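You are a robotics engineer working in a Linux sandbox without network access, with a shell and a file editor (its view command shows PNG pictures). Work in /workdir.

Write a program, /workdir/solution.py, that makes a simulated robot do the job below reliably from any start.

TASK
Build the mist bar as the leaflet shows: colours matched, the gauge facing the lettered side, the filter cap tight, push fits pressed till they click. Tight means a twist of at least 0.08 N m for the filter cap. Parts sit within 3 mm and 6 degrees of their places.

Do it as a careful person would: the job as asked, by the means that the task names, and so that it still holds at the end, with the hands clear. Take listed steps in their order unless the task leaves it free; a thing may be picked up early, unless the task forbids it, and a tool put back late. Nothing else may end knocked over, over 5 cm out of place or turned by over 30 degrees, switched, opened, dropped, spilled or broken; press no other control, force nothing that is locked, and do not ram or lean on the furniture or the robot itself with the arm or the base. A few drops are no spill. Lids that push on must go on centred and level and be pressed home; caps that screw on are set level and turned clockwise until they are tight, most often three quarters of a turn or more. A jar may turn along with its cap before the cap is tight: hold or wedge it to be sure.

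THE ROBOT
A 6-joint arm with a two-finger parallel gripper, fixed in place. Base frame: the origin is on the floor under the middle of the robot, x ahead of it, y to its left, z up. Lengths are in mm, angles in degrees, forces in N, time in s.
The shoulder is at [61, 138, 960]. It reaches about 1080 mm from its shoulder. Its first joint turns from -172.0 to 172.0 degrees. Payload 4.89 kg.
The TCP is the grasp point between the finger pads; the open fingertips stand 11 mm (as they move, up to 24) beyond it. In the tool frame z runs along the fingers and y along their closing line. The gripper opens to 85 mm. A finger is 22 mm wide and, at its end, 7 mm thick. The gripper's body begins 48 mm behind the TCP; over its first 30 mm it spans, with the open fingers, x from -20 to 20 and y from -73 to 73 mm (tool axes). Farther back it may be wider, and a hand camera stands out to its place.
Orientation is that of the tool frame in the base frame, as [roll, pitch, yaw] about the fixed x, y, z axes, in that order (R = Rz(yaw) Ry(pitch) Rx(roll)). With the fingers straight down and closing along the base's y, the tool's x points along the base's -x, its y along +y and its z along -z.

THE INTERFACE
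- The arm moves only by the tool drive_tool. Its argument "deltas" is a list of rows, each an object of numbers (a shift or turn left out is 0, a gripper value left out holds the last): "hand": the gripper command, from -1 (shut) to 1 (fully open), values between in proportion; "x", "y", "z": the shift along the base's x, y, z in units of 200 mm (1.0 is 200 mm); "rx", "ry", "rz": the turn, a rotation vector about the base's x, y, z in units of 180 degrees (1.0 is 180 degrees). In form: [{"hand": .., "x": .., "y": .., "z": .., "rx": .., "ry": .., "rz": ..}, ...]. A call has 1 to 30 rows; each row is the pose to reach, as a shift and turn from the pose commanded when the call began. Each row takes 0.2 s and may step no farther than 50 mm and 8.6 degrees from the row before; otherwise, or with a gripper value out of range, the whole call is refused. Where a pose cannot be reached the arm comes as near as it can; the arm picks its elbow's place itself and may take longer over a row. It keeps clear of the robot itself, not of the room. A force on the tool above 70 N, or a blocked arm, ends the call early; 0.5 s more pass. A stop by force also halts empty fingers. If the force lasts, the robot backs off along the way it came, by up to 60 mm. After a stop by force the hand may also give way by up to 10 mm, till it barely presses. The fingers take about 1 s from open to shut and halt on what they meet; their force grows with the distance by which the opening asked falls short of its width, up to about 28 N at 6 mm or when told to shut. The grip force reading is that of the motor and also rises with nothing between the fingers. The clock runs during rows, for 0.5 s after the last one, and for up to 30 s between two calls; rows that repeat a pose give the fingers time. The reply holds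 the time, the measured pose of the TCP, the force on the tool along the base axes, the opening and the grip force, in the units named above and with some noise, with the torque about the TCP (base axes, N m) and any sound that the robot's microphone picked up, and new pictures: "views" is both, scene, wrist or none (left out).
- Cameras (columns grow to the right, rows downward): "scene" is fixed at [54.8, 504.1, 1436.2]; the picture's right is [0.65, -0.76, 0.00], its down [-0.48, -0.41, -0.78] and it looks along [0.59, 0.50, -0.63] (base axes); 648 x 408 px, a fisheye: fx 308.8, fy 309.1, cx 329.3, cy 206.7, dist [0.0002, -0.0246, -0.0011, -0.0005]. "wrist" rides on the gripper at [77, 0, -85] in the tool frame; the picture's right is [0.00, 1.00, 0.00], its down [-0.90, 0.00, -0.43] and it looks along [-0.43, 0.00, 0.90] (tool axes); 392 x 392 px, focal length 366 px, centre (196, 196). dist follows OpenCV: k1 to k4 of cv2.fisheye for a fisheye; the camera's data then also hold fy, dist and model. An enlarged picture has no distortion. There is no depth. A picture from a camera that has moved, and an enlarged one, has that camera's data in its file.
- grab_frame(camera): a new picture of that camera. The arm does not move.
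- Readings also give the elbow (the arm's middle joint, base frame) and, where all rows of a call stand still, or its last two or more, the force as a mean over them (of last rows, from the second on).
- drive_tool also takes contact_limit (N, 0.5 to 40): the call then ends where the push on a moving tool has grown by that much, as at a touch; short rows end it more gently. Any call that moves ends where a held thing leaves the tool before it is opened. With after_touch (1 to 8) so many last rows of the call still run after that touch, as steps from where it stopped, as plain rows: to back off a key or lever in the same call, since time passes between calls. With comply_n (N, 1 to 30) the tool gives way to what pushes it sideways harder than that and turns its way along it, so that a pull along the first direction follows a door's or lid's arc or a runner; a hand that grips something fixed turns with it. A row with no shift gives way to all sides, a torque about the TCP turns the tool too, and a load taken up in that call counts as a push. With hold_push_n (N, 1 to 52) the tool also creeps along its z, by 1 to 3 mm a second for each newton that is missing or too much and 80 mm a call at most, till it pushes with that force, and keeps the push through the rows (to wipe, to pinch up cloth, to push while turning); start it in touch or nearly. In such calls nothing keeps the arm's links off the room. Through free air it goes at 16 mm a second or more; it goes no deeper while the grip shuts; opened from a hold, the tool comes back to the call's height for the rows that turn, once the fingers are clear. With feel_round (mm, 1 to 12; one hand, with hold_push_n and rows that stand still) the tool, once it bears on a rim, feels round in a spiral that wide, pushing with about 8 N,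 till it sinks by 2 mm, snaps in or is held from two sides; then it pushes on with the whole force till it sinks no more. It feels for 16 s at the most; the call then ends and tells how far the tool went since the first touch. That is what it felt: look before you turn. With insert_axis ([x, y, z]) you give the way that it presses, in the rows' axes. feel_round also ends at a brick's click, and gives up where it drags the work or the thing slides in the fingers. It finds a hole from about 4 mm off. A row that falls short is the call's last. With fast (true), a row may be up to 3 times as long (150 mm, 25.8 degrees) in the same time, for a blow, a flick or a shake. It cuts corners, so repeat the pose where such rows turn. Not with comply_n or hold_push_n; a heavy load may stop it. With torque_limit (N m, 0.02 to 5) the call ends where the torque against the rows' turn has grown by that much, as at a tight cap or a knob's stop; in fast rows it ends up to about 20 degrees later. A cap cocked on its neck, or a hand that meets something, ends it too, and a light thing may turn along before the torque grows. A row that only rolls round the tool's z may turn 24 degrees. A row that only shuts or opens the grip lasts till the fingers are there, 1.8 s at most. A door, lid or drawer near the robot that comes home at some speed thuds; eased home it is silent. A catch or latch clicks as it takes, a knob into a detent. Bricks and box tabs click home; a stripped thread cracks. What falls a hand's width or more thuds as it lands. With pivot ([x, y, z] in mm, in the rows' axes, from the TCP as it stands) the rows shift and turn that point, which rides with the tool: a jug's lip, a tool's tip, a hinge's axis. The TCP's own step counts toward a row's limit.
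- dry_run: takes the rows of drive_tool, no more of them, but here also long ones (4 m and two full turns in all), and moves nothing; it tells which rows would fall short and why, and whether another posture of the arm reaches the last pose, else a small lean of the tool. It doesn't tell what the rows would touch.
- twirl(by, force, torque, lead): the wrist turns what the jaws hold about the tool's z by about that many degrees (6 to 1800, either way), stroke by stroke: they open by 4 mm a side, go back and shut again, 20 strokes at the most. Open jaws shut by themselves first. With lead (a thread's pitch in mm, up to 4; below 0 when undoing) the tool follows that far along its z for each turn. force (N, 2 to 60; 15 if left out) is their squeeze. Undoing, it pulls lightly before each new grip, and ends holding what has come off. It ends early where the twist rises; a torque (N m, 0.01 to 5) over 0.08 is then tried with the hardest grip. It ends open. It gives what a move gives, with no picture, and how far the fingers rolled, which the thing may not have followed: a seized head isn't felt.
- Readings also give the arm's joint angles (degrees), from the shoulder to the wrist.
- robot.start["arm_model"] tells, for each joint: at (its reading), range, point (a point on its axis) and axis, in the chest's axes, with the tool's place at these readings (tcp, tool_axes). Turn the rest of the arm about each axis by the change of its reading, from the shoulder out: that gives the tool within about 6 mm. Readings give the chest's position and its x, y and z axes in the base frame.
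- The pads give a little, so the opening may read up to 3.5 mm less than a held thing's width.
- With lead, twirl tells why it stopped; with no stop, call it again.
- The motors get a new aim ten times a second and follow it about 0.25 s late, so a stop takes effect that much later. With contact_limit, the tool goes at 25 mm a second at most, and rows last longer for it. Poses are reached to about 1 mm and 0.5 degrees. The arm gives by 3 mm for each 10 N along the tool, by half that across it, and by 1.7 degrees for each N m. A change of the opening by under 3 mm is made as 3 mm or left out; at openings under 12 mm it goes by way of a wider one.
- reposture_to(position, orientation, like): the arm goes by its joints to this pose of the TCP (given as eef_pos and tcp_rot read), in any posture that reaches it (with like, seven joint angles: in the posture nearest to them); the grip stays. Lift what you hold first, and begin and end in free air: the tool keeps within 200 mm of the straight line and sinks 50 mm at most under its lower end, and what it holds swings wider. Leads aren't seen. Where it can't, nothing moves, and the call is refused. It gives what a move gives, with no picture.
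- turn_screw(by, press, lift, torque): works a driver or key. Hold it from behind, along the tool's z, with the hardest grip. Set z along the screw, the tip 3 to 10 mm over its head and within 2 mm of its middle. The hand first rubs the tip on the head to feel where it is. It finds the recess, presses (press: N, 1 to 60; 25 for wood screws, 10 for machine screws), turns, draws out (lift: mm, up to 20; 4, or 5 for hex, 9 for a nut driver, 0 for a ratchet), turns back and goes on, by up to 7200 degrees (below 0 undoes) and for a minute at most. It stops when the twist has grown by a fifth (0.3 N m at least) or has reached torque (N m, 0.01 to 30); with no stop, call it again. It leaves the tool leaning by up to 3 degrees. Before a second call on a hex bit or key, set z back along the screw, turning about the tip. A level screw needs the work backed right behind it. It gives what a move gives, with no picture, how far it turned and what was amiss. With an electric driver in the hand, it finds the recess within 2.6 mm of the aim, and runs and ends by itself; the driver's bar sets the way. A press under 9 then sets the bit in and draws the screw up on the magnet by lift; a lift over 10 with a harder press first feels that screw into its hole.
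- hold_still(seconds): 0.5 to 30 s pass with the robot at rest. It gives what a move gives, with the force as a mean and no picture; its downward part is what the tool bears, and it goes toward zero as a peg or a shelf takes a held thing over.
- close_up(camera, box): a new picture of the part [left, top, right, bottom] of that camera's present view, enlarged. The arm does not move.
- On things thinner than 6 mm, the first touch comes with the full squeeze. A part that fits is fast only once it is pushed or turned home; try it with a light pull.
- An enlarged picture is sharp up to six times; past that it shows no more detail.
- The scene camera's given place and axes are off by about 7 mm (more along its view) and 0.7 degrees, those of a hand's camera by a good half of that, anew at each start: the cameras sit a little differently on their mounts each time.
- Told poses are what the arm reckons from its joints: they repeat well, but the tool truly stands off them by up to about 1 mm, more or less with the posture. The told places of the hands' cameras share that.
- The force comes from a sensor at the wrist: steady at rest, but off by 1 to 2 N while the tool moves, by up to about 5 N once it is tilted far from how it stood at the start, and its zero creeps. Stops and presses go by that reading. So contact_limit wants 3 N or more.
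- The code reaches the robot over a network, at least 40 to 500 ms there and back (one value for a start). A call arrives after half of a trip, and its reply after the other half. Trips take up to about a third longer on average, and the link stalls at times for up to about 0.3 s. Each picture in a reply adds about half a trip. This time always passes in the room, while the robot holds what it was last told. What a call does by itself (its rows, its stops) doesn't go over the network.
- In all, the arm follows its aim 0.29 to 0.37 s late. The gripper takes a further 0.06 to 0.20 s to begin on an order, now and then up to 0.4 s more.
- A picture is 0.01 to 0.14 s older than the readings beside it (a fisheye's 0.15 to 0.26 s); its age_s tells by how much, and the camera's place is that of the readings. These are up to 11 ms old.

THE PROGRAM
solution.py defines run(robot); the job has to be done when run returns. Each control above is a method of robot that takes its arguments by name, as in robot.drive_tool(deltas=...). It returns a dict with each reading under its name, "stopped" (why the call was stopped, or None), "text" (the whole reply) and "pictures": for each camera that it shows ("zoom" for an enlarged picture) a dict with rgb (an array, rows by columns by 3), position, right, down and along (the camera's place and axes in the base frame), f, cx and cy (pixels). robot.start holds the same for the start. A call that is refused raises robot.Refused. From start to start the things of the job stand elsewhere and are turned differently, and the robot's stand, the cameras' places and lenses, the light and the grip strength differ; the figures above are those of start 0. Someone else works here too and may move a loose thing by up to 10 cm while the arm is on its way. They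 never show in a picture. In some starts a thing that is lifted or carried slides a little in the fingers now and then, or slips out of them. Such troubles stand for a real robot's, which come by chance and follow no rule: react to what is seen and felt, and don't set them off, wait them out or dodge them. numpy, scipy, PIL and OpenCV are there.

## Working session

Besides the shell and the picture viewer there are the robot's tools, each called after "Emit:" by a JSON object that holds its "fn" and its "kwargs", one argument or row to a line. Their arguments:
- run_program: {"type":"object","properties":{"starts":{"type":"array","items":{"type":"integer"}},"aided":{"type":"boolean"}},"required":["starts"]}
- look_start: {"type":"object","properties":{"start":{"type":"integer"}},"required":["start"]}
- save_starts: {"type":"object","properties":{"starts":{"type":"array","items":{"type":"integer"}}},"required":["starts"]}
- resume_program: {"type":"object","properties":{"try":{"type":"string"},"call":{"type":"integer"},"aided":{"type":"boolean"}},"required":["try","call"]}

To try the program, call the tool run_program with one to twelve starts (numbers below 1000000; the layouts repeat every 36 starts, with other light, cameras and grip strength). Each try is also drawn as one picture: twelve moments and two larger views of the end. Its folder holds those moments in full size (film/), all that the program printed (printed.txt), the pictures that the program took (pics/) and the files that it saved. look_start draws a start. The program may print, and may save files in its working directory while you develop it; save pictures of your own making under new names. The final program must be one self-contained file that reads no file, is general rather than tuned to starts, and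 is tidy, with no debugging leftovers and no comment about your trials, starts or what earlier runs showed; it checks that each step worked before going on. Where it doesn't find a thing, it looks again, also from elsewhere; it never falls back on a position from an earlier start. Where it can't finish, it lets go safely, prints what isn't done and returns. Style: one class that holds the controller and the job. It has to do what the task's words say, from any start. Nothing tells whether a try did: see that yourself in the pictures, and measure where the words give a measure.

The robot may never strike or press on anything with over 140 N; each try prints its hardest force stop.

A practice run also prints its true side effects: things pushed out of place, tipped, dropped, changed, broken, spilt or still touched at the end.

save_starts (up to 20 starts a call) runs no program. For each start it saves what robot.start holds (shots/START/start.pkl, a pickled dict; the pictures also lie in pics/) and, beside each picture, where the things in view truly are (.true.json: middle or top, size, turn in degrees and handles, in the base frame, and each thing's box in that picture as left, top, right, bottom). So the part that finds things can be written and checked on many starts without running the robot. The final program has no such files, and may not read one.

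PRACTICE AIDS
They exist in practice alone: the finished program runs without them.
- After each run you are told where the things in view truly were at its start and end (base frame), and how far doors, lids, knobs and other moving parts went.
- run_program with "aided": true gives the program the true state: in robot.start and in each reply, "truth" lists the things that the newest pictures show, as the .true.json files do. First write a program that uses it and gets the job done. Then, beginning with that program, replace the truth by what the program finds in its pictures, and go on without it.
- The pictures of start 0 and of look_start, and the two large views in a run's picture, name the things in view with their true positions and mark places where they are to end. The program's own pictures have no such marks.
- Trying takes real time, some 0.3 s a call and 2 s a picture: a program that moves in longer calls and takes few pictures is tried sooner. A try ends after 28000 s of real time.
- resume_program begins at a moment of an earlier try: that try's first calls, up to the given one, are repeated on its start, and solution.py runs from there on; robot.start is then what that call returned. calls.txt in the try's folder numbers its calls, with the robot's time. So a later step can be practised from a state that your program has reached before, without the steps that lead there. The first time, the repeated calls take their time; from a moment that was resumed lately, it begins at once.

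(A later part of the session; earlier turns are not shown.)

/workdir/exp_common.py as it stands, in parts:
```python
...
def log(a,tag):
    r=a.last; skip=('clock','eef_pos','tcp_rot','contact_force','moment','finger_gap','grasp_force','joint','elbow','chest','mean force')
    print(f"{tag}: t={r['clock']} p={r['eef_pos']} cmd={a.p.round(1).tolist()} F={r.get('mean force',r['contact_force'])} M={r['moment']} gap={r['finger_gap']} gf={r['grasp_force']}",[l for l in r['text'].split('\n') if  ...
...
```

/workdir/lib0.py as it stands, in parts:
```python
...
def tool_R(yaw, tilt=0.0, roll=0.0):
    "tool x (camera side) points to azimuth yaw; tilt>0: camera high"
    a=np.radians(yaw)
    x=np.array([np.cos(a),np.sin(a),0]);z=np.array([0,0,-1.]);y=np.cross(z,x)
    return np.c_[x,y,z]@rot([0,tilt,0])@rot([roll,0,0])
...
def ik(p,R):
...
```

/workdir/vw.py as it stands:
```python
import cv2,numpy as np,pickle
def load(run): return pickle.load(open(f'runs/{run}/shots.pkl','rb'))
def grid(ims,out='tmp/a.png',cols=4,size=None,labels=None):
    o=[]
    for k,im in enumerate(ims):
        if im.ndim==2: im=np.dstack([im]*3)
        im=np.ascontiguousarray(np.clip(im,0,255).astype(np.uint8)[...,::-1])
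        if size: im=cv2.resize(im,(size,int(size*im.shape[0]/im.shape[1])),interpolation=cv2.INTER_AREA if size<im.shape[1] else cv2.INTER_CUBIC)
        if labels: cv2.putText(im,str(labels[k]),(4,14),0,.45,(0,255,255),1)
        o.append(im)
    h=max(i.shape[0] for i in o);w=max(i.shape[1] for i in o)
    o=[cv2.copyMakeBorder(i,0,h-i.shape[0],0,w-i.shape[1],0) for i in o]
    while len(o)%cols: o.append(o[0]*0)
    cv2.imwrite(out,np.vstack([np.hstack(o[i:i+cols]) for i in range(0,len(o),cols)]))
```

```bash
cd /workdir; df -h . | tail -1; du -sh runs; ls runs/008_start0 runs/008_start0/pics | head -30; cat runs/008_start0/pics/$(ls runs/008_start0/pics | grep zoom | grep json | head -1); echo; head -12 runs/008_start0/calls.txt | cut -c1-200; head -30 runs/008_start0/printed.txt | cut -c1-260; python3 -c "import cv2,numpy,scipy,sys;print(cv2.__version__,numpy.__version__,scipy.__version__,sys.version)"
```

```text
/dev/vda        252G  1.8G   80G   3% /
222M	runs
runs/008_start0:
calls.txt
film
film.png
pics
printed.txt
shots.pkl
solution.py

runs/008_start0/pics:
000_scene.json
000_scene.png
000_wrist.json
000_wrist.png
007_zoom.json
007_zoom.png
011_zoom.json
011_zoom.png
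016_zoom.json
016_zoom.png
018_zoom.json
018_zoom.png
022_zoom.json
022_zoom.png
040_zoom.json
040_zoom.png
048_zoom.json
048_zoom.png
051_zoom.json
051_zoom.png
{"position": [176.0, 549.8, 860.1], "right": [0.7659, -0.6429, 0.0017], "down": [-0.6048, -0.7213, -0.3377], "along": [0.2184, 0.2576, -0.9413], "f": 797.5, "cx": 196.0, "cy": 52.3, "age_s": 0.027}
1 1.7 s drive_tool
2 2.8 s drive_tool
3 9.7 s drive_tool
4 11.1 s drive_tool
5 12.8 s drive_tool
6 13.0 s close_up
7 14.8 s drive_tool
8 16.3 s drive_tool
9 16.5 s close_up
10 18.0 s drive_tool
11 23.3 s drive_tool
12 25.3 s drive_tool
cart ik [  70.   49.  130.  222.  104. -165.]
cart at: t=12.8 p=[180.4, 553.9, 746.0] cmd=[179.8, 554.1, 745.7] F=[-1.1, 2.4, 0.4] M=[-0.28, -0.12, -0.22] gap=32.4 gf=0.0 []
cart grip: t=14.8 p=[180.3, 553.8, 745.9] cmd=[179.8, 554.1, 745.7] F=[-1.2, 2.61, 0.51] M=[-0.26, -0.13, -0.23] gap=15.6 gf=27.5 []
tilt -45.0 [-0. -0.  1.]
cart ik [ 35.  40. 119. 204.  82.  -8.]
cart in: t=27.5 p=[493.0, 514.2, 807.6] cmd=[492.5, 514.4, 807.7] F=[-1.4, 3.1, -0.2] M=[-0.26, -0.22, -0.28] gap=15.6 gf=27.3 []
   bottom z rel target [ 0.  0. -7.]
cart touch: t=38.1 p=[504.7, 527.4, 817.9] cmd=[504.7, 527.4, 817.9] F=[-0.1, 0.0, 0.4] M=[-0.01, -0.02, 0.02] gap=0.0 gf=22.1 ["stopped in row 1: the force on the tool changed by as much as was asked; the commanded pose now lies on the row's line, as far alon
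   top 23.800000000000068
 step: t=39.5 p=[504.8, 527.4, 817.9] cmd=[504.7, 527.4, 815.9] F=[-0.81, -0.45, 4.88] M=[-0.03, 0.04, 0.04] gap=0.0 gf=17.8 []
 step: t=40.9 p=[504.9, 527.5, 817.9] cmd=[504.7, 527.4, 813.9] F=[-1.69, -1.06, 9.21] M=[-0.02, 0.04, 0.02] gap=0.0 gf=18.0 []
 step: t=42.2 p=[505.1, 527.7, 817.9] cmd=[504.7, 527.4, 811.9] F=[-2.51, -1.73, 13.37] M=[-0.1, 0.05, 0.03] gap=0.0 gf=17.6 []
 step: t=43.6 p=[504.8, 527.4, 817.8] cmd=[504.7, 527.4, 809.9] F=[-2.3, -1.69, 17.37] M=[-0.1, 0.05, 0.03] gap=0.0 gf=18.3 []
 step: t=45.0 p=[505.1, 527.7, 817.8] cmd=[504.7, 527.4, 807.9] F=[-3.71, -2.54, 21.88] M=[-0.12, 0.1, 0.01] gap=0.0 gf=17.7 []
 step: t=46.3 p=[505.0, 527.6, 817.8] cmd=[504.7, 527.4, 805.9] F=[-3.58, -2.47, 25.71] M=[-0.16, 0.1, 0.01] gap=0.0 gf=18.2 []
 step: t=47.7 p=[505.0, 527.6, 817.7] cmd=[504.7, 527.4, 803.9] F=[-4.05, -2.81, 29.68] M=[-0.14, 0.09, 0.01] gap=0.0 gf=18.2 []
 step: t=49.0 p=[505.1, 527.7, 817.7] cmd=[504.7, 527.4, 801.9] F=[-4.63, -3.29, 33.92] M=[-0.15, 0.15, 0.01] gap=0.0 gf=17.7 []
cap ik [ 57.  36. 128. 189.  92.   5.]
cap at: t=58.7 p=[258.6, 528.3, 751.0] cmd=[258.3, 528.5, 751.6] F=[-0.7, 2.1, -0.4] M=[-0.26, -0.1, -0.1] gap=53.0 gf=0.0 []
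cap grip: t=60.5 p=[258.5, 528.3, 751.3] cmd=[258.3, 528.5, 751.6] F=[-0.83, 1.85, 0.05] M=[-0.24, -0.08, -0.08] gap=35.9 gf=27.6 []
tilt 2.6379707430845905e-15 [ 0. -0.  1.]
cap ik [ 39.  40.  89. 129.  90.  -8.]
cap in: t=70.4 p=[504.5, 526.9, 803.3] cmd=[504.5, 526.9, 803.3] F=[0.0, 0.6, 1.4] M=[-0.1, -0.01, 0.03] gap=35.5 gf=27.6 ["stopped in row 1: the force on the tool changed by as much as was asked; the commanded pose now lies on the row's line, as far along as 
   bottom z rel target [-0.  -0.4  5.9]
twirl: t=100.4 p=[505.9, 528.6, 800.8] cmd=[505.9, 528.6, 800.8] F=[-0.18, 0.24, 0.07] M=[0.0, -0.03, 0.02] gap=53.0 gf=0.1 ['fingers rolled: 360.0', 'strokes: 4']
twirl: t=130.0 p=[505.6, 528.1, 799.3] cmd=[505.6, 528.1, 799.3] F=[0.13, 0.13, 0.02] M=[-0.01, 0.04, 0.02] gap=52.3 gf=0.0 ['fingers rolled: 360.0', 'strokes: 4']
twirl: t=160.5 p=[505.8, 528.3, 798.0] cmd=[505.8, 528.3, 798.0] F=[-0.7, -0.2, 0.1] M=[0.01, -0.09, 0.01] gap=53.0 gf=0.0 ['fingers rolled: 360.0', 'strokes: 4']
cap touch: t=170.1 p=[505.0, 527.7, 825.8] cmd=[505.0, 527.7, 825.8] F=[-0.7, 0.4, 1.4] M=[-0.08, -0.11, 0.02] gap=0.0 gf=17.4 ["stopped in row 1: the force on the tool changed by as much as was asked; the commanded pose now lies on the row's line, as far alon
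   top 31.700000000000045
 step: t=171.5 p=[505.0, 527.7, 825.8] cmd=[505.0, 527.7, 823.8] F=[-1.26, -0.3, 5.26] M=[-0.08, -0.08, 0.02] gap=0.0 gf=17.9 []
4.12.0 2.3.5 1.16.1 3.13.15 (main, Aug  5 2026, 12:25:43) [GCC 15.3.0]
```

```bash
mkdir -p /workdir/src && cd /workdir/src && cat > a_base.py <<'E'
"""Builds the mist bar with the wrist camera and the force sensor.

The manifold is found by its coloured rings, which also calibrate the camera.  Loose parts are found by
colour and measured by fitting their outlines.  Grasps are chosen against a height map of the bench; a part
that cannot go to its seat in one grasp is first laid down in a better way.  Lengths are mm, angles degrees.
"""
from itertools import product
from types import SimpleNamespace as Record

import cv2
import numpy as np
from scipy.spatial.transform import Rotation

UP = np.array([0.0, 0.0, 1.0])


# ---------------------------------------------------------------- poses (4 x 4 matrices, also in stacks)

def unit(v):
    return v / np.maximum(np.linalg.norm(v, axis=-1, keepdims=True), 1e-9)


def pose(position=(0, 0, 0), axes=np.eye(3)):
    T = np.eye(4)
    T[:3, :3], T[:3, 3] = axes, position
    return T


def shift(x=0.0, y=0.0, z=0.0):
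    return pose((x, y, z))


def turn(x=0.0, y=0.0, z=0.0):
    return pose(axes=Rotation.from_rotvec([x, y, z], degrees=True).as_matrix())


def apply(T, points):
    return points @ np.swapaxes(T[..., :3, :3], -1, -2) + (T[:3, 3] if T.ndim == 2 else T[..., None, :3, 3])


def inverse(T):
    return np.linalg.inv(T)


def rotation_between(A, B):
    return Rotation.from_matrix(B[:3, :3] @ A[:3, :3].T).as_rotvec(degrees=True)


def angle(u, v):
    return np.degrees(np.arccos(np.clip((u * v).sum(-1), -1, 1)))


def length(v):
    return np.linalg.norm(v, axis=-1)


# ---------------------------------------------------------------- the robot

SHOULDER = np.array([60.0, 0.0, 960.0])
UPPER_ARM, FOREARM, WRIST_OFFSET, WRIST_LINK, HAND = 425.0, 392.0, 134.0, 100.0, 242.0
JOINT_LOW = np.array([-165, -90, 10, -60, 22, -169])
JOINT_HIGH = np.array([165, 105, 150, 267, 158, 169])
DOWN = turn(x=180)
CAMERA = pose((77, 0, -85), np.array([[0, -0.903, -0.43], [1, 0, 0], [0, -0.43, 0.903]]))
FULL_GAP, PAD_HALF_WIDTH = 85.0, 11.0


def azimuth(point):
    return np.degrees(np.arctan2(point[1] - SHOULDER[1], point[0] - SHOULDER[0]))


def polar(bearing, radius, z):
    return apply(turn(z=bearing), np.array([radius, 0, z])) + SHOULDER * (1, 1, 0)


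def arm(T):
    """Joint angles (nan beyond reach) and points along the wrist and forearm, for the tool poses T."""
    x, z = T[..., :3, 0], T[..., :3, 2]
    wrist = T[..., :3, 3] - HAND * z
    w = wrist - SHOULDER
    with np.errstate(invalid='ignore'):
        q1 = np.arctan2(w[..., 1], w[..., 0]) - np.arcsin(WRIST_OFFSET / length(w[..., :2]))
        out = np.stack([np.cos(q1), np.sin(q1), 0 * q1], -1)
        side = np.cross(UP, out)
        pitch = np.arctan2(-(z * out).sum(-1), -z[..., 2])
        link = np.cos(pitch)[..., None] * out - np.sin(pitch)[..., None] * UP
        end = w - WRIST_LINK * link - WRIST_OFFSET * side
        q3 = np.arccos((length(end) ** 2 - UPPER_ARM ** 2 - FOREARM ** 2) / (2 * UPPER_ARM * FOREARM))
        q2 = (np.arctan2((end * out).sum(-1), end[..., 2])
              - np.arctan2(FOREARM * np.sin(q3), UPPER_ARM + FOREARM * np.cos(q3)))
        q5 = np.arccos(np.clip((z * side).sum(-1), -1, 1))
        q6 = np.arctan2(-(x * np.cross(z, link)).sum(-1), -(x * link).sum(-1))
    points = [wrist, wrist - WRIST_LINK * link, SHOULDER + end + WRIST_OFFSET / 2 * side, SHOULDER + end]
    return np.degrees(np.stack([q1, q2, q3, q2 + q3 - pitch, q5, q6], -1)), np.stack(points, -2)


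def reachable(T):
    q = arm(T)[0]
    return ((q > JOINT_LOW) & (q < JOINT_HIGH)).all(-1)


def wrist_angles(T):
    """The angles that make up a tool orientation; blending them keeps the wrist inside its range."""
    T = T.copy()
    while np.isnan(arm(T)[0]).any():
        T[:3, 3] -= 5 * unit(T[:3, 3] - SHOULDER)
    q = arm(T)[0]
    return np.array([q[0], q[1] + q[2] - q[3], q[4], q[5]])


def wrist_orientation(a):
    return turn(z=a[0]) @ turn(y=a[1]) @ turn(x=90 - a[2]) @ turn(z=180 - a[3]) @ DOWN


def fingertip(gap):
    """How far the fingertips stand beyond the TCP."""
    return 24 - 57 * (1 - np.sqrt(1 - ((gap / 2 - 6) / 57) ** 2))


def hand_boxes(gap):
    """Boxes (x, y and z ranges) that hold the hand in the tool frame; the first six are the fingers."""
    tip, y = fingertip(gap), gap / 2
    halves = [((-11, 11), (y, y + 7.5), (tip - 38, tip)),
              ((-9, 9), (y + 7.5, y + 13), (tip - 45, tip - 6)),
              ((-12, 12), (y + 7.5, y + 22), (tip - 50, tip - 35)),
              ((-14, 14), (0, y + 33), (-66, tip - 42)),
              ((-22, 22), (0, y + 15), (-66, tip - 38)),
              ((-24, 24), (0, max(70, y + 33)), (-100, -52))]
    boxes = [(x, (s * y0, s * y1), z) for x, (y0, y1), z in halves for s in (1, -1)]
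    return boxes + [((-47, 47), (-47, 47), (-HAND, -76)), ((40, 104), (-22, 22), (-120, -77)),
                    ((-68, -40), (-24, 24), (-138, -82))]


def hand_points(gap):
    points = []
    for number, box in enumerate(hand_boxes(gap)):
        step = 4 if number < 4 else 10 if number < 12 else 16
        ticks = [np.linspace(a, b, int(abs(b - a) / step) + 2) for a, b in box]
        grid = np.stack(np.meshgrid(*ticks, indexing='ij'), -1)
        shell = np.ones(grid.shape[:3], bool)
        shell[1:-1, 1:-1, 1:-1] = False
        points.append(grid[shell])
    return np.concatenate(points).astype(np.float32)


# ---------------------------------------------------------------- shapes of the things

def round_section(radius=lambda t: 1.0, count=72):
    t = np.linspace(0, 2 * np.pi, count, endpoint=False)
    return np.stack([radius(t) * np.cos(t), radius(t) * np.sin(t)], -1)


def box_section(a, b, step=3.0):
    corners = np.array([(a, -b), (a, b), (-a, b), (-a, -b), (a, -b)], float)
    return np.concatenate([np.linspace(p, q, int(length(q - p) / step), endpoint=False)
                           for p, q in zip(corners, corners[1:])])


def solid(profile, section=round_section(), frame=np.eye(4)):
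    """A body swept from a section.  Profile rows are (scale, height, material of the band that follows)."""
    scale, height = np.array([row[:2] for row in profile], float).T
    count = len(section)
    rings = apply(frame, np.dstack([scale[:, None, None] * section, np.repeat(height[:, None], count, 1)]))
    ahead = np.roll(rings, -1, 1)
    normals = unit(np.cross(ahead[:-1] - rings[1:], ahead[1:] - rings[:-1]))
    edges, skin, bands = [], [], []
    for i, (_, _, material) in enumerate(profile[:-1]):
        rise, rim = rings[i + 1] - rings[i], ahead[i] - rings[i]
        pieces = int(length(rise).max() / 1.5) + 1
        rows = [rings[i] + rise * (k + 0.5) / pieces for k in range(pieces)]
        skin += rows + [rings[i]]
        if abs(height[i + 1] - height[i]) > 0.3:
            bands.append((rings[i:i + 2].reshape(-1, 3), material))
            edges += [(row, unit(rise), normals[i], np.roll(normals[i], 1, 0), np.zeros(count, bool),
                       length(rise) / pieces) for row in rows]
        if i:
            edges.append((rings[i] + rim / 2, unit(rim), normals[i - 1], normals[i],
                          np.full(count, material != profile[i - 1][2]), length(rim)))
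    return Record(edges=edges, skin=skin, bands=bands, frame=frame, scale=scale,
                  height=height + 1e-6 * np.arange(len(height)),
                  bearings=np.arctan2(section[:, 1], section[:, 0]), radii=length(section))


def shape(*solids):
    """Joins solids.  Each edge sample has a tangent, the normals on its two sides and its share of length."""
    points, tangents, left, right, seam, span = map(np.concatenate, zip(*[e for s in solids for e in s.edges]))
    centre = (points.min(0) + points.max(0)) / 2
    return Record(solids=solids, points=points, tangents=tangents, left=left, right=right, seam=seam, span=span,
                  skin=np.concatenate([row for s in solids for row in s.skin]), centre=centre,
                  bands=[band for s in solids for band in s.bands], radius=length(points - centre).max())


def block(a, b, low, high, frame=np.eye(4), step=3.0):
    return solid([(0, low, 'side'), (1, low, 'side'), (1, high, 'top'), (0, high, 'top')],
                 box_section(a, b, step), frame)


def painted_ring(x, radii, height):
    profile = [(r, height, k) for k, r in enumerate([radii[0] + 1, *radii, 0])]
    return solid(profile, frame=shift(x=x))


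def riser_shape(size):
    return shape(solid([(0, 0, 'brass'), (3.5, 0, 'brass'), (5, 2, 'brass'), (5, 14, 'body'), (7.5, 14, 'body'),
                        (7.5, size - 9, 'body'), (4, size - 9, 'brass'), (4, size - 2, 'brass'),
                        (2.7, size, 'brass'), (0, size, 'brass')]))


HEXAGON = round_section(lambda t: 1 / np.cos(t % (np.pi / 3) - np.pi / 6))
NOZZLE = shape(solid([(0, 0, 'hole'), (4.3, 0, 'body'), (9.5, 0, 'body'), (9.5, 16, 'body'), (6, 21, 'body'),
                      (4.5, 21, 'brass'), (3.5, 26, 'brass'), (0, 26, 'brass')]))
CARTRIDGE = shape(solid([(0, 0, 'body'), (6.6, 0, 'body'), (8, 2, 'body'), (8, 42, 'body'), (6.6, 44, 'body'),
                         (0, 44, 'body')]))
CAP = shape(solid([(0, 0, 'body'), (18.2, 0, 'body'), (18.2, 25, 'body'), (15.2, 30.5, 'body'), (0, 30.5, 'body')]))
WHEEL = shape(solid([(0, 0, 'body'), (8, 0, 'body'), (8, 10.6, 'body'), (0, 10.6, 'body')]),
              solid([(0, 10.5, 'body'), (17, 10.5, 'body'), (18.46, 12, 'body'), (18.46, 21, 'body'),
                     (17, 22.5, 'body'), (0, 22.5, 'body')], round_section(lambda t: 1 - 0.0563 * np.cos(8 * t), 96)),
              solid([(6, 22.5, 'body'), (4.9, 22.5, 'brass'), (3.9, 23.5, 'brass'), (0, 23.5, 'brass')]))
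GAUGE = shape(solid([(0, 0, 'brass'), (3.5, 0, 'brass'), (5, 2, 'brass'), (5, 14, 'brass'), (0, 14, 'brass')]),
              solid([(0, 14, 'brass'), (6.93, 14, 'brass'), (6.93, 25, 'brass'), (0, 25, 'brass')], HEXAGON),
              solid([(0, -9, 'body'), (20, -9, 'body'), (20, 9, 'body'), (0, 9, 'body')],
                    frame=shift(z=43) @ turn(x=90)))

# The manifold's frame lies in its top face; x runs from the filter to the gauge and the lettering faces -y.
MANIFOLD_HEIGHT, BOARD_THICKNESS = 38.0, 12.0
FILTER_X, VALVE_X, GAUGE_X, NECK_TOP = -125, -75, 125, 9.0
RINGS = {'red': -25, 'yellow': 25, 'blue': 75}
RISER_SIZES = {'red': 51, 'yellow': 63, 'blue': 75}
RING_MARKS = [painted_ring(x, [13.8], 0.35) for x in RINGS.values()]
RING_SHAPE = shape(*RING_MARKS)
MANIFOLD = shape(*RING_MARKS, painted_ring(GAUGE_X, [5.4], 0), block(150, 23, -30, 0), block(155, 40, -38, -30),
                 solid([(12, 0, 'brass'), (12, NECK_TOP, 'brass'), (8.7, NECK_TOP, 'hole'), (0, NECK_TOP, 'hole')],
                       frame=shift(x=FILTER_X)),
                 solid([(7.8, 0, 'brass'), (7.8, 7, 'brass'), (0, 7, 'brass')], HEXAGON,
                       shift(x=VALVE_X) @ turn(z=30)),
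                 solid([(4, 7, 'brass'), (4, 18, 'brass'), (0, 18, 'brass')], frame=shift(x=VALVE_X)),
                 solid([(5, 0, 'brass'), (5, 16, 'brass'), (0, 16, 'brass')], frame=shift(-150, 0, -15) @ turn(y=-90)))

# The board's frame lies in its top face, with y away from the robot.  Holders are (x, y, half width, height).
BOARD_HALF = (390, 160)
BOARD = shape(block(*BOARD_HALF, -BOARD_THICKNESS, 0, step=6.0))
HOLDERS = [(215, -35, 12, 12), (275, -35, 12, 12), (335, -35, 12, 12), (-260, -32, 12, 12), (-215, -112, 15, 12),
           (0, 125, 15, 6)]
E
cd /workdir && python3 - <<'E'
import time,pickle
t=time.time()
exec(open('src/a_base.py').read())
print(time.time()-t)
import lib0
for k in range(5):
    R=lib0.tool_R(np.random.uniform(100,300),np.random.uniform(-40,40),np.random.uniform(-30,30)); p=np.array([500,400,800.])
    T=pose(p,R); print(arm(T)[0].round(1),lib0.ik(p,R).round(1), np.abs(wrist_orientation(wrist_angles(T))[:3,:3]-R).max())
print(len(hand_points(30)),[len(s.points) for s in (NOZZLE,CAP,WHEEL,GAUGE,MANIFOLD,BOARD)],len(MANIFOLD.skin),len(BOARD.skin))
print(DOWN, lib0.tool_R(0))
E
```

```text
0.6357190608978271
[ 26.5  36.6  91.4 107.6  83.5 -68.8] [ 26.5  36.6  91.4 107.6  83.5 -68.8] 5.273559366969494e-16
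[ 28.3  36.2 129.8 205.6  87.7  25.8] [ 28.3  36.2 129.8 205.6  87.7  25.8] 5.551115123125783e-16
[ 22.7  34.1  97.5 114.9  74.3  -1.7] [ 22.7  34.1  97.5 114.9  74.3  -1.7] 2.220446049250313e-16
[ 29.5  35.8  92.7 111.4  90.5 -76.6] [ 29.5  35.8  92.7 111.4  90.5 -76.6] 1.1102230246251565e-16
[ 16.5  33.6 103.3 119.2  58.9  22.4] [ 16.5  33.6 103.3 119.2  58.9  22.4] 1.1102230246251565e-16
2196 [1872, 1800, 2376, 2808, 10234, 4026] 117822 210816
[[ 1.0000000e+00  0.0000000e+00  0.0000000e+00  0.0000000e+00]
 [ 0.0000000e+00 -1.0000000e+00 -1.2246468e-16  0.0000000e+00]
 [ 0.0000000e+00  1.2246468e-16 -1.0000000e+00  0.0000000e+00]
 [ 0.0000000e+00  0.0000000e+00  0.0000000e+00  1.0000000e+00]] [[ 1.  0.  0.]
 [ 0. -1.  0.]
 [ 0.  0. -1.]]
```

```bash
cd /workdir/src && cat > b_vision.py <<'E'


# ---------------------------------------------------------------- height map of the bench, in the board's frame

MAP_HALF = (800, 600)


def cells(board, points):
    local = (points[..., :2] - board[:2, 3]) @ board[:2, :2]
    return tuple(np.clip(local[..., k] + MAP_HALF[k] + 0.5, 0, 2 * MAP_HALF[k] - 1).astype(np.intp) for k in (1, 0))


def spread_out(image, radius):
    return cv2.dilate(image, cv2.getStructuringElement(cv2.MORPH_ELLIPSE, (2 * radius + 1,) * 2))


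def terrain(board, things):
    """Heights of the bench and of the (shape, pose) things: as they are, and with margins for hand and arm."""
    y, x = np.ogrid[-MAP_HALF[1]:MAP_HALF[1], -MAP_HALF[0]:MAP_HALF[0]]
    ground = np.where((abs(x) <= BOARD_HALF[0]) & (abs(y) <= BOARD_HALF[1]), 0, -BOARD_THICKNESS).astype(np.float32)
    solids = np.full_like(ground, -100)
    for hx, hy, half, height in HOLDERS:
        solids[(abs(x - hx) <= half) & (abs(y - hy) <= half)] = height
    for thing, T in things:
        points = apply(T, thing.skin)
        np.maximum.at(solids, cells(board, points), (points[:, 2] - board[2, 3]).astype(np.float32))
    solids = cv2.morphologyEx(solids, cv2.MORPH_CLOSE, np.ones((3, 3), np.uint8))
    room = np.full_like(ground, -100)
    for zone, height in (((x > 445) & (y < 1e3), 40), ((x < -520) & (y > -90), 200), ((abs(x) < 260) & (y > 290), 270),
                         ((abs(x) > 660) & (y > -90), 400)):
        room[zone] = height
    exact, level = np.maximum(ground, solids), np.float32(board[2, 3])
    near = np.maximum(spread_out(exact, 2), room)
    wide = np.maximum(np.maximum(spread_out(ground, 5), spread_out(solids, 6) + 4), room)
    return Record(board=board, exact=exact + level, near=near + level, wide=wide + level,
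                  arm=cv2.dilate(near, np.ones((101, 101), np.uint8)) + level)


def headroom(land, layer, T, points):
    """The least height of the points, carried by the poses T, over a layer of the terrain."""
    placed = apply(T.astype(np.float32), points)
    return (placed[..., 2] - getattr(land, layer)[cells(land.board, placed)]).min(-1)


def arm_headroom(land, T):
    points = np.nan_to_num(arm(T)[1])
    return (points[..., 2] - land.arm[cells(land.board, points)]).min(-1) - 62


def out_of_sight(land, points, eye):
    ray = points[:, None] + unit(eye - points)[:, None] * np.arange(1.5, 110, 2.0)[:, None]
    return (ray[..., 2] < land.exact[cells(land.board, ray)] - 1).any(1)


# ---------------------------------------------------------------- pictures

def make_view(picture, mount, gap):
    axes = Rotation.from_matrix(np.column_stack([picture[k] for k in ('right', 'down', 'along')])).as_matrix()
    told, rgb = pose(picture['position'], axes), np.asarray(picture['rgb'], np.float32)
    smooth = cv2.GaussianBlur(rgb, (0, 0), 0.8)
    r, g, b = np.log(smooth + 25).transpose(2, 0, 1)
    view = Record(told=told, camera=told @ mount, f=picture['f'], centre=np.array([picture['cx'], picture['cy']]) - 0.5,
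                  rgb=rgb, smooth=smooth, tint=np.dstack([r - g, g - b, g / 4]), size=np.array(rgb.shape[1::-1]))
    fingers = [apply(told @ inverse(CAMERA), np.array(list(product(*box)))) for box in hand_boxes(gap)[:6]]
    view.fingers = paint(view, fingers)
    return view


def project(view, points):
    local = (points - view.camera[:3, 3]) @ view.camera[:3, :3]
    return local[..., :2] / np.maximum(local[..., 2:], 5.0) * view.f + view.centre


def on_plane(view, pixel, z):
    ray = view.camera[:3, :3] @ np.append((pixel - view.centre) / view.f, 1)
    return view.camera[:3, 3] + ray * (z - view.camera[2, 3]) / ray[2]


def scale_at(view, point):
    return view.f / ((point - view.camera[:3, 3]) @ view.camera[:3, 2])


def sample(image, pixels, outside=0.0):
    pixels = pixels.astype(np.float32)
    return cv2.remap(image, pixels[..., 0], pixels[..., 1], cv2.INTER_LINEAR, borderValue=(outside,) * 4)


def paint(view, clouds):
    """The part of the picture that the convex hulls of the point clouds cover."""
    mask = np.zeros(view.size[::-1], np.uint8)
    for cloud in clouds:
        hull = cv2.convexHull(np.round(project(view, cloud) * 8).astype(np.int32))
        cv2.fillConvexPoly(mask, hull, 1, shift=3)
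    return mask


def silhouette(view, things):
    return paint(view, [apply(T, cloud) for thing, T in things for cloud, _ in thing.bands])


def plane_grid(frame, half_x, half_y, step):
    x, y = np.meshgrid(np.arange(-half_x, half_x + 1e-6, step), np.arange(-half_y, half_y + 1e-6, step))
    return apply(frame, np.dstack([x, y, 0 * x]))


def ramp(value, no, yes):
    return np.clip(2 * (value - no) / (yes - no) - 1, -1, 1).astype(np.float32)


def evidence(view, colour):
    """For each pixel, from -1 to 1: does it show that colour?  Ratios of the channels make shadows drop out."""
    r, g, b = np.log(view.smooth + 10).transpose(2, 0, 1)
    if colour == 'red':
        return ramp(r - g, 0.45, 0.85)
    if colour == 'blue':
        return ramp(b - r, 0.0, 0.4)
    if colour == 'yellow':
        return np.minimum(ramp(g - b, 0.55, 0.9), ramp(r - g, 0.65, 0.45))


# ---------------------------------------------------------------- fitting outlines

def buried(thing, points):
    hit = np.zeros(points.shape[:-1], bool)
    for s in thing.solids:
        q = apply(inverse(s.frame), points)
        radius = np.interp(np.arctan2(q[..., 1], q[..., 0]), s.bearings, s.radii, period=2 * np.pi)
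        hit |= ((length(q[..., :2]) < radius * np.interp(q[..., 2], s.height, s.scale) - 0.3)
                & (q[..., 2] > s.height[0] + 0.2) & (q[..., 2] < s.height[-1] - 0.2))
    return hit


def outline(view, thing, T, land):
    """Which edge samples of the thing show in the view: silhouettes and seams that nothing hides."""
    eye = view.camera[:3, 3]
    sight = unit(apply(inverse(T), eye) - thing.points)
    left, right = (thing.left * sight).sum(1) > 0, (thing.right * sight).sum(1) > 0
    index = np.flatnonzero((left != right) | (left & thing.seam))
    pixels = project(view, apply(T, thing.points[index]))
    framed = ((pixels > 4) & (pixels < view.size - 5)).all(1)
    index, (columns, rows) = index[framed], np.round(pixels[framed]).astype(int).T
    index = index[view.fingers[rows, columns] == 0]
    rays = thing.points[index, None] + sight[index, None] * np.arange(0.7, 45, 1.2)[:, None]
    index = index[~buried(thing, rays).any(1)]
    return index if land is None else index[~out_of_sight(land, apply(T, thing.points[index]), eye)]


def find_edges(view, thing, T, index, reach):
    """Looks across the outline, `reach` mm each way, for the edge that the picture shows."""
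    points = apply(T, thing.points[index])
    pixels, scale = project(view, points), scale_at(view, points)
    along = unit(project(view, points + 0.1 * thing.tangents[index] @ T[:3, :3].T) - pixels)
    across = np.column_stack([along[:, 1], -along[:, 0]])
    width = max(reach * np.median(scale), 2.5)
    steps = np.arange(-width - 1, width + 1.01, 0.5)
    line = np.clip(pixels[:, None] + across[:, None] * steps[:, None], 0, view.size - 1)
    steps = steps[2:-2]
    contrast, sharp = (length(p[:, 4:] - p[:, :-4]) for p in (sample(view.tint, line), sample(view.rgb, line)))
    best = (contrast * np.exp(-0.5 * (steps / width) ** 2)).argmax(1)
    sharp *= abs(steps - steps[best][:, None]) < 2.1
    sharp = np.maximum(sharp - 0.6 * sharp.max(1, keepdims=True), 0) + 1e-9
    offset = (sharp * steps).sum(1) / sharp.sum(1)
    seen = contrast[np.arange(len(best)), best] > 0.04
    return Record(view=view, points=thing.points[index], pixels=pixels + across * offset[:, None],
                  across=across / scale[:, None], weight=thing.span[index] * seen, span=thing.span[index])


def fit(views, thing, start, leeway, reaches, land=None, mount=None):
    """Moves a pose till the thing's outline lies on the edges in the views.

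    `leeway` tells how far the start may be off (x, y, z and the turns about them).  With `mount`, the camera's
    seat on the hand is solved for too.  The quality is the share of the outline that lies on an edge.
    """
    centre = shift(*apply(start, thing.centre))
    leeway = np.array(list(leeway) + ([] if mount is None else [5, 5, 5, 0.6, 0.6, 0.6]), float)

    def settle(x):
        seat = None if mount is None else mount @ shift(*x[6:9]) @ turn(*x[9:])
        for view in views if mount is not None else ():
            view.camera = view.told @ seat
        return centre @ shift(*x[:3]) @ turn(*x[3:6]) @ inverse(centre) @ start, seat

    def misses(x):
        T = settle(x)[0]
        return np.concatenate([((project(e.view, apply(T, e.points)) - e.pixels) * e.across).sum(1) for e in edges])

    x, quality, shown = np.zeros(len(leeway)), 0.0, 0.0
    for reach in reaches:
        T = settle(x)[0]
        outlines = [(view, outline(view, thing, T, land)) for view in views]
        edges = [find_edges(view, thing, T, index, reach) for view, index in outlines if len(index) > 5]
        if not edges:
            quality = 0.0
            break
        miss, weight = misses(x), np.concatenate([e.weight for e in edges])
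        slope = np.stack([(misses(x + 0.01 * d) - miss) / 0.01 for d in np.eye(len(x))], 1)
        step, noise = np.zeros_like(x), 0.2 + 0.3 * reach
        for _ in range(4):
            trust = weight / noise ** 2 / (1 + ((miss + slope @ step) / (0.3 * reach)) ** 2)
            step = -np.linalg.solve(slope.T @ (slope * trust[:, None]) + np.diag(leeway ** -2.0),
                                    slope.T @ (trust * miss) + x / leeway ** 2)
        x, shown = x + step, sum(e.span.sum() for e in edges)
        quality = (weight * np.exp(-((miss + slope @ step) / (0.5 * reach)) ** 2)).sum() / shown
    T, seat = settle(x)
    return Record(pose=T, mount=seat, quality=quality, shown=shown)


# ---------------------------------------------------------------- finding things

def spot_manifold(view, heights):
    """The likeliest manifold in the view: three coloured rings in a row, on a level plane at one of the heights."""
    step, best = 2.5, Record(score=-1.0)
    distance = length(np.stack(np.mgrid[-8:9, -8:9], -1)) * step
    ring, around = (distance > 7) & (distance < 12.5), (distance > 16) & (distance < 20.5)
    kernel = (ring / ring.sum() - around / around.sum()).astype(np.float32) / 2
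    colours = {colour: evidence(view, colour) for colour in RINGS}
    for z in heights:
        grid = plane_grid(shift(*on_plane(view, view.size / 2, z)), 450, 450, step)
        pixels = project(view, grid)
        maps = {colour: cv2.filter2D(sample(image, pixels, -1.0), -1, kernel) for colour, image in colours.items()}
        for yaw in range(0, 360, 3):
            pitch = apply(turn(z=yaw), np.array([50 / step, 0, 0]))[:2]
            red, blue = (cv2.warpAffine(maps[colour], np.column_stack([np.eye(2), side * pitch]), grid.shape[1::-1])
                         for colour, side in (('red', 1), ('blue', -1)))
            score = np.minimum(red, blue) + 0.3 * maps['yellow']
            if score.max() > best.score:
                middle = grid[np.unravel_index(score.argmax(), score.shape)]
                best = Record(score=score.max(), pose=shift(*middle) @ turn(z=yaw) @ shift(x=-RINGS['yellow']))
    return best


def spot_board(views, manifold):
    """The board under the manifold: the rectangle of its size that is lighter than what lies around it."""
    step, best = 3.0, Record(score=-1.0)
    half_x, half_y = (round(half / step) for half in BOARD_HALF)
    middle = manifold[:3, 3] - MANIFOLD_HEIGHT * UP
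    for yaw in azimuth(middle) - 90 + np.arange(-45, 45, 1.0):
        frame = shift(*middle) @ turn(z=yaw)
        grid = plane_grid(frame, 660, 330, step)
        rises, count = np.zeros((2,) + grid.shape[:2], np.float32), 1e-3
        for view in views:
            light = sample(np.where(view.fingers, np.nan, 4 * view.tint[..., 2]), project(view, grid), np.nan)
            slopes = np.clip(np.gradient(light), -0.04, 0.04)
            rises, count = rises + np.nan_to_num(slopes), count + np.isfinite(slopes)
        long_sides = cv2.blur(rises[0] / count[0], (2 * half_x, 1))
        short_sides = cv2.blur(rises[1] / count[1], (1, 2 * half_y))
        score = (np.roll(long_sides, half_y, 0) - np.roll(long_sides, -half_y, 0)
                 + np.roll(short_sides, half_x, 1) - np.roll(short_sides, -half_x, 1)) / 0.16
        score, grid = (a[half_y:-half_y, half_x:-half_x] for a in (score, grid))
        if score.max() > best.score:
            centre = grid[np.unravel_index(score.argmax(), score.shape)]
            best = Record(score=score.max(), pose=shift(*centre) @ turn(z=yaw))
    return best
E
cd /workdir && cat > t1.py <<'E'
import time,pickle
from vw import *
exec(open('src/a_base.py').read()+open('src/b_vision.py').read())
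def desc(T): return np.r_[T[:3,3],np.degrees(np.arctan2(T[1,0],T[0,0]))].round(1)
for s in (0,41,60,66):
    S=load(f'006_start{s}')
    V=[make_view(p,np.eye(4),85) for p in S if p['tag']=='over']
    t=time.time(); M=[spot_manifold(v,(720,745,770,795,820)) for v in V]
    print(s,[(round(float(m.score),2),desc(m.pose)) for m in M],time.time()-t)
    m=max(M,key=lambda m:m.score)
    f=fit(V,MANIFOLD,m.pose,(5,5,15,.01,.01,3),(6,4,3,2,2)); print(' fit',desc(f.pose),f.quality)
    t=time.time(); b=spot_board(V,f.pose); print(' board',b.score,desc(b.pose),time.time()-t,[ (t['centre'],t['yaw']) for p in S for t in p['truth'] if 'board' in t['name']][:1])
    for tag,sh in (('cal',MANIFOLD),('cal',RING_SHAPE),('calz',RING_SHAPE),('calz',MANIFOLD)):
        C=[make_view(p,np.eye(4),p['gap']) for p in S if p['tag']==tag]
        t=time.time(); c=fit(C,sh,f.pose,(5,5,10,.01,.01,3),(7,7,5,4,3,2,1,1,.6),mount=np.eye(4))
        print(' ',tag,desc(c.pose),c.mount[:3,3].round(2),rotation_between(np.eye(4),c.mount).round(2),round(c.quality,2),round(time.time()-t,1))
    print('  old',pickle.load(open(f'tmp/cal{s}.pkl','rb'))[[0,1,2,3,6,7,8,9,10,11]].round(2))
    V=[make_view(p,c.mount,85) for p in S if p['tag']=='over']
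    b.pose[2,3]=c.pose[2,3]-38
    g=fit(V,BOARD,b.pose,(8,8,.01,.01,.01,2),(10,6,4,3,2)); print(' boardfit',desc(g.pose),g.quality)
E
python3 t1.py
```

```text
0 [(0.64, array([607.3, 341.6, 745. ,  54. ])), (0.68, array([616.7, 336. , 720. ,  48. ])), (0.06, array([261.6, 591.4, 720. ,   0. ]))] 2.433101177215576
 fit [611.7 335.7 736.7  45.8] 0.032979838794657504
 board 0.5398384010401642 [628.  457.  698.7 -43.7] 1.5562293529510498 [([603.0, 450.0, 732.0], -43.0)]
  cal [612.1 325.9 739.2  48.6] [  1.28  -2.44 -19.15] [-0.46 -0.04  0.22] 0.02 2.7
  cal [614.5 338.6 743.4  48.8] [-0.31 -4.14  5.04] [-0.71  0.25 -0.62] 0.08 0.3
  calz [613.8 338.9 739.7  50.7] [-6.19 -5.19 17.09] [-0.86  1.22 -0.49] 0.08 0.3
  calz [613.2 326.5 737.9  50.1] [  3.03   2.96 -15.61] [ 0.4  -0.26 -0.35] 0.02 2.0
  old [ 5.9618e+02  4.4231e+02  7.7052e+02 -4.2850e+01  1.0500e+00 -1.4500e+00
  8.9300e+00 -3.0000e-01  1.0000e-02 -7.9000e-01]
 boardfit [628.9 458.1 699.9 -43.2] 0.15872017023594026
41 [(0.41, array([747. , 205.7, 820. , -12. ])), (0.58, array([602.9, 452.3, 745. , -54. ])), (0.09, array([ 94.3, 878.3, 720. ,   0. ]))] 2.803046703338623
 fit [595.5 445.8 771.2 -56.4] 0.4529738998626438
 board 0.9719618199619344 [638.  462.6 733.2 -45.2] 1.8319664001464844 [([640.0, 465.0, 732.0], -45.0)]
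  cal [597.6 448.3 770.  -55.9] [ 2.29 -0.69 -1.73] [-0.26 -0.11 -0.06] 0.47 3.3
  cal [597.5 448.3 769.9 -56.3] [ 2.45 -0.99 -0.32] [-0.29 -0.14  0.29] 0.78 0.3
  calz [597.5 448.3 769.9 -56.3] [ 2.67 -0.87 -0.11] [-0.27 -0.18  0.3 ] 0.85 0.3
  calz [597.6 448.3 770.1 -55.8] [ 2.34 -0.86 -2.65] [-0.29 -0.11 -0.17] 0.53 3.6
  old [ 5.9751e+02  4.4835e+02  7.7030e+02 -5.6340e+01  2.6300e+00 -8.6000e-01
  1.2000e-01 -2.7000e-01 -1.7000e-01  3.2000e-01]
 boardfit [639.8 466.2 732.  -45.1] 0.39544533113284575
60 [(0.36, array([778.8, 249.2, 820. , -18. ])), (0.47, array([641. , 487.8, 745. , -33. ])), (0.1, array([ 90.7, 983.4, 720. ,   0. ]))] 2.653681993484497
 fit [636.3 483.3 759.9 -31. ] 0.4205744330165044
 board 0.9691716465521893 [678.8 496.  721.9 -45. ] 1.8874671459197998 [([674.0, 497.0, 732.0], -45.0)]
  cal [630.7 485.6 770.3 -30.2] [ 0.95  0.21 -6.34] [-0.06  0.41 -0.61] 0.41 3.1
  cal [630.8 485.5 770.2 -30.4] [ 0.53 -0.19 -5.3 ] [-0.11  0.48 -0.38] 0.59 0.3
  calz [630.7 485.6 770.3 -30.4] [ 0.83 -0.38 -4.93] [-0.15  0.42 -0.39] 0.73 0.3
  calz [630.8 485.6 770.4 -30.2] [ 0.81 -0.14 -6.93] [-0.14  0.43 -0.58] 0.49 2.7
  old [ 6.3066e+02  4.8565e+02  7.7063e+02 -3.0400e+01  7.8000e-01 -3.2000e-01
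 -3.3900e+00 -1.4000e-01  4.4000e-01 -4.5000e-01]
 boardfit [674.3 499.8 732.4 -44.8] 0.38133734456947094
66 [(0.2, array([787.3, 105.5, 720. , 132. ])), (0.23, array([385.4, 494.7, 720. ,   0. ])), (0.23, array([383.5, 494.5, 720. ,   0. ]))] 2.6951260566711426
 fit [388.4 500.4 714.2  -1. ] 0.1067485616519778
 board 0.5133099676312811 [634.4 486.5 676.2 -45.3] 2.688476800918579 [([603.0, 568.0, 732.0], -45.0)]
  cal [383.3 493.9 715.9   2.9] [  8.78   2.81 -10.21] [ 0.02 -1.28  1.02] 0.04 0.9
  cal [ 3.889e+02  5.012e+02  7.142e+02 -7.000e-01] [-0.35 -0.92 -0.35] [ 0.11 -0.03 -0.04] 0.06 0.1
  calz [388.4 500.4 714.2  -1. ] [0. 0. 0.] [0. 0. 0.] 0.0 0.0
  calz [379.5 496.8 692.2   2.5] [-9.03  3.66 14.2 ] [1.25 0.47 0.93] 0.05 0.3
  old [ 6.7133e+02  5.7332e+02  7.7062e+02  2.0970e+01  8.0000e-02 -1.1200e+00
 -4.6700e+00  2.8000e-01 -1.1000e-01 -6.6000e-01]
 boardfit [634.2 478.  654.3 -45.4] 0.3063078862570916
```

```bash
cd /workdir && cat > t2.py <<'E'
import time,pickle
from vw import *
exec(open('src/a_base.py').read()+open('src/b_vision.py').read())
ims=[]
for s in (0,41,60,66):
    S=load(f'006_start{s}'); x=pickle.load(open(f'tmp/cal{s}.pkl','rb')); M=shift(*x[:3])@turn(z=x[3]); mount=shift(*x[6:9])@turn(*x[9:12])
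    for p in [p for p in S if p['tag']=='over'][1:2]+[p for p in S if p['tag']=='cal'][:4]:
        v=make_view(p,mount,85); L=np.log(v.smooth+10); o=[]
        for X,r in ((-25,9.5),(25,9.5),(75,9.5),(25,18)):
            c=sample(L,project(v,apply(M,np.c_[round_section()*r+(X,0),np.zeros(72)]))[None])[0]; c=np.median(c,0)
            o.append('(%.2f %.2f L%3d)'%(c[0]-c[1],c[1]-c[2],np.exp(c[1])-10))
        print(s,p['tag'],*o)
E
python3 t2.py
```

```text
0 over (0.63 0.08 L111) (0.07 0.51 L214) (-0.21 -0.38 L123) (0.01 0.01 L228)
0 cal (0.79 0.10 L 68) (0.27 0.99 L136) (-0.25 -0.45 L 70) (0.05 0.05 L200)
0 cal (1.11 0.14 L 73) (0.11 0.86 L228) (-0.47 -0.54 L116) (0.06 0.06 L161)
0 cal (1.01 0.12 L 55) (0.32 1.95 L100) (-0.14 -0.34 L124) (0.08 0.09 L 90)
0 cal (0.62 0.09 L112) (0.18 0.65 L196) (-0.21 -0.40 L118) (0.01 -0.00 L238)
41 over (0.73 0.08 L104) (0.13 0.60 L211) (-0.17 -0.40 L118) (0.02 0.01 L244)
41 cal (1.10 0.13 L 41) (0.28 1.41 L123) (-0.30 -0.54 L 66) (0.08 0.06 L120)
41 cal (1.17 0.14 L 65) (0.19 1.05 L206) (-0.45 -0.56 L 99) (0.08 0.04 L148)
41 cal (0.98 0.09 L 63) (0.29 1.60 L106) (-0.13 -0.39 L105) (0.09 0.07 L 99)
41 cal (0.67 0.07 L112) (0.21 0.75 L201) (-0.20 -0.44 L121) (-0.00 0.00 L254)
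60 over (0.67 0.14 L119) (0.05 0.55 L239) (-0.13 -0.32 L141) (0.00 0.05 L254)
60 cal (1.10 0.20 L 77) (0.06 0.83 L238) (-0.38 -0.47 L125) (0.14 0.12 L173)
60 cal (1.13 0.20 L 41) (0.31 1.30 L118) (-0.04 -0.26 L144) (0.13 0.13 L154)
60 cal (0.71 0.17 L108) (0.14 0.56 L219) (-0.10 -0.30 L134) (0.05 0.02 L241)
60 cal (1.02 0.16 L 72) (0.30 1.27 L125) (-0.31 -0.51 L 53) (0.11 0.12 L129)
66 over (0.44 0.07 L153) (0.00 0.37 L252) (-0.26 -0.31 L175) (0.00 0.06 L254)
66 cal (0.81 0.14 L107) (0.00 0.55 L254) (-0.50 -0.40 L165) (0.04 0.07 L211)
66 cal (0.98 0.14 L 81) (0.13 1.24 L221) (-0.35 -0.46 L153) (0.02 0.06 L230)
66 cal (0.50 0.09 L149) (-0.00 0.39 L254) (-0.24 -0.32 L182) (-0.00 0.00 L254)
66 cal (1.19 0.21 L 48) (0.25 1.40 L190) (-0.43 -0.50 L149) (0.03 0.08 L183)
```

```bash
cd /workdir && python3 - <<'E'
s=open('src/b_vision.py').read()
a=s.index("    if colour == 'red':"); b=s.index("# ---------------------------------------------------------------- fitting outlines")
s=s[:a]+"""    if colour == 'red':
        return ramp(r - 2 * g + b, 0.1, 0.45)
    if colour == 'blue':
        return ramp(b - r, -0.05, 0.3)
    if colour == 'yellow':
        return np.minimum(ramp(g - b, 0.55, 0.9), ramp(r - g, 0.65, 0.45))
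    if colour == 'metal':
        return ramp(abs(r - b), 0.45, 0.15)


"""+s[b:]
a=s.index("def spot_manifold"); b=s.index("def spot_board")
s=s[:a]+'''def spot_manifold(view, heights):
    """The likeliest manifold in the view: a red and a blue ring on a metal bar, level at one of the heights."""
    step, best = 2.5, Record(score=-np.inf)
    distance = length(np.stack(np.mgrid[-8:9, -8:9], -1)) * step
    ring, around = (distance > 7) & (distance < 12.5), (distance > 16) & (distance < 20.5)
    kernel = (ring / ring.sum() - around / around.sum()).astype(np.float32) / 2
    colours = [evidence(view, colour) for colour in ('red', 'blue', 'metal')]

    def ahead(image, yaw, x):
        offset = -x / step * turn(z=yaw)[:2, 0]
        return cv2.warpAffine(image, np.column_stack([np.eye(2), offset]), image.shape[::-1])

    for z in heights:
        grid = plane_grid(shift(*on_plane(view, view.size / 2, z)), 450, 450, step)
        red, blue, metal = (sample(image, project(view, grid), -1.0) for image in colours)
        red, blue, metal = cv2.filter2D(red, -1, kernel), cv2.filter2D(blue, -1, kernel), cv2.blur(metal, (7, 7))
        for yaw in range(0, 360, 3):
            score = (np.minimum(ahead(red, yaw, RINGS['red']), ahead(blue, yaw, RINGS['blue']))
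                     + 0.1 * (metal + sum(ahead(metal, yaw, x) for x in (-50, 50, 100))))
            if score.max() > best.score:
                origin = grid[np.unravel_index(score.argmax(), score.shape)]
                best = Record(score=score.max(), pose=shift(*origin) @ turn(z=yaw))
    return best


'''+s[b:]
open('src/b_vision.py','w').write(s)
E
python3 t1.py
```

```text
0 [(0.61, array([607. , 341.8, 745. ,  54. ])), (1.27, array([596.8, 439.9, 770. , -45. ])), (0.39, array([576.6, 463.9, 720. , 135. ]))] 4.66652774810791
 fit [592.3 438.3 779.  -43.5] 0.4376993270871844
 board 0.9673855070185415 [600.6 447.  741.  -43.5] 1.5254881381988525 [([603.0, 450.0, 732.0], -43.0)]
  cal [596.2 442.2 770.  -43.3] [ 1.3  -1.43  7.36] [-0.3  -0.03 -0.33] 0.48 3.4
  cal [596.2 442.3 770.  -43.1] [ 1.07 -1.74  8.62] [-0.34  0.01 -0.58] 0.74 0.3
  calz [596.2 442.3 770.2 -42.9] [ 1.07 -1.45  8.77] [-0.3   0.01 -0.78] 0.85 0.3
  calz [596.2 442.2 770.1 -43.4] [ 1.16 -1.49  6.61] [-0.32 -0.01 -0.24] 0.54 2.5
  old [ 5.9618e+02  4.4231e+02  7.7052e+02 -4.2850e+01  1.0500e+00 -1.4500e+00
  8.9300e+00 -3.0000e-01  1.0000e-02 -7.9000e-01]
 boardfit [603.  449.6 732.  -43.4] 0.656928800083588
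41 [(0.4, array([ 911. ,  598.1,  745. , -132. ])), (1.28, array([598. , 446.1, 770. , -57. ])), (0.41, array([584.3, 483.3, 720. , 123. ]))] 4.25274133682251
 fit [595.5 445.8 771.2 -56.4] 0.4520058584577618
 board 0.9719397164773035 [638.  462.6 733.2 -45.2] 1.567009449005127 [([640.0, 465.0, 732.0], -45.0)]
  cal [597.6 448.3 770.  -55.9] [ 2.29 -0.7  -1.73] [-0.26 -0.11 -0.06] 0.47 3.2
  cal [597.5 448.3 769.9 -56.3] [ 2.45 -0.99 -0.32] [-0.29 -0.14  0.29] 0.78 0.3
  calz [597.5 448.3 769.9 -56.3] [ 2.67 -0.87 -0.11] [-0.27 -0.18  0.3 ] 0.85 0.3
  calz [597.6 448.3 770.1 -55.8] [ 2.34 -0.86 -2.65] [-0.29 -0.11 -0.17] 0.53 3.0
  old [ 5.9751e+02  4.4835e+02  7.7030e+02 -5.6340e+01  2.6300e+00 -8.6000e-01
  1.2000e-01 -2.7000e-01 -1.7000e-01  3.2000e-01]
 boardfit [639.8 466.2 732.  -45.1] 0.39549030288468556
60 [(0.34, array([676.4, 468.7, 720. , -30. ])), (1.29, array([632.4, 480.7, 770. , -30. ])), (0.38, array([159.2, 989.9, 745. ,  93. ]))] 5.51242995262146
 fit [636.3 483.3 760.  -31. ] 0.4195881566934361
 board 0.9709449713773451 [678.7 496.  722.  -45. ] 2.26387095451355 [([674.0, 497.0, 732.0], -45.0)]
  cal [630.7 485.6 770.3 -30.2] [ 0.95  0.21 -6.34] [-0.06  0.41 -0.6 ] 0.41 4.2
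  cal [630.8 485.5 770.2 -30.4] [ 0.53 -0.19 -5.3 ] [-0.11  0.48 -0.38] 0.59 0.4
  calz [630.7 485.6 770.2 -30.4] [ 0.83 -0.38 -4.93] [-0.15  0.42 -0.39] 0.73 0.4
  calz [630.8 485.6 770.4 -30.2] [ 0.81 -0.14 -6.93] [-0.14  0.43 -0.58] 0.49 3.5
  old [ 6.3066e+02  4.8565e+02  7.7063e+02 -3.0400e+01  7.8000e-01 -3.2000e-01
 -3.3900e+00 -1.4000e-01  4.4000e-01 -4.5000e-01]
 boardfit [674.3 499.8 732.4 -44.8] 0.3805267947499305
66 [(0.32, array([865.6, 554. , 720. ,  54. ])), (1.15, array([673.9, 577.4, 770. ,  21. ])), (0.44, array([ 668.5,  562. ,  720. , -153. ]))] 5.690430641174316
 fit [676.9 581.6 759.7  20.3] 0.3413210577120421
 board 0.9155108930176202 [609.  577.  721.7 -44.7] 2.047675848007202 [([603.0, 568.0, 732.0], -45.0)]
  cal [671.3 573.4 769.6  20.9] [-0.1  -1.84 -6.33] [ 0.18 -0.07 -0.57] 0.32 3.9
  cal [672.1 578.5 769.5  18.2] [ 2.89  3.43 -6.21] [ 0.54 -0.03  1.96] 0.21 0.4
  calz [672.1 578.4 769.5  18.4] [ 2.9   2.23 -4.77] [ 0.25 -0.06  1.81] 0.29 0.4
  calz [671.4 573.4 769.6  20.5] [-0.1  -1.19 -6.85] [ 0.3  -0.07 -0.24] 0.42 3.3
  old [ 6.7133e+02  5.7332e+02  7.7062e+02  2.0970e+01  8.0000e-02 -1.1200e+00
 -4.6700e+00  2.8000e-01 -1.1000e-01 -6.6000e-01]
 boardfit [603.3 569.8 731.6 -44.8] 0.4023541502025368
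```

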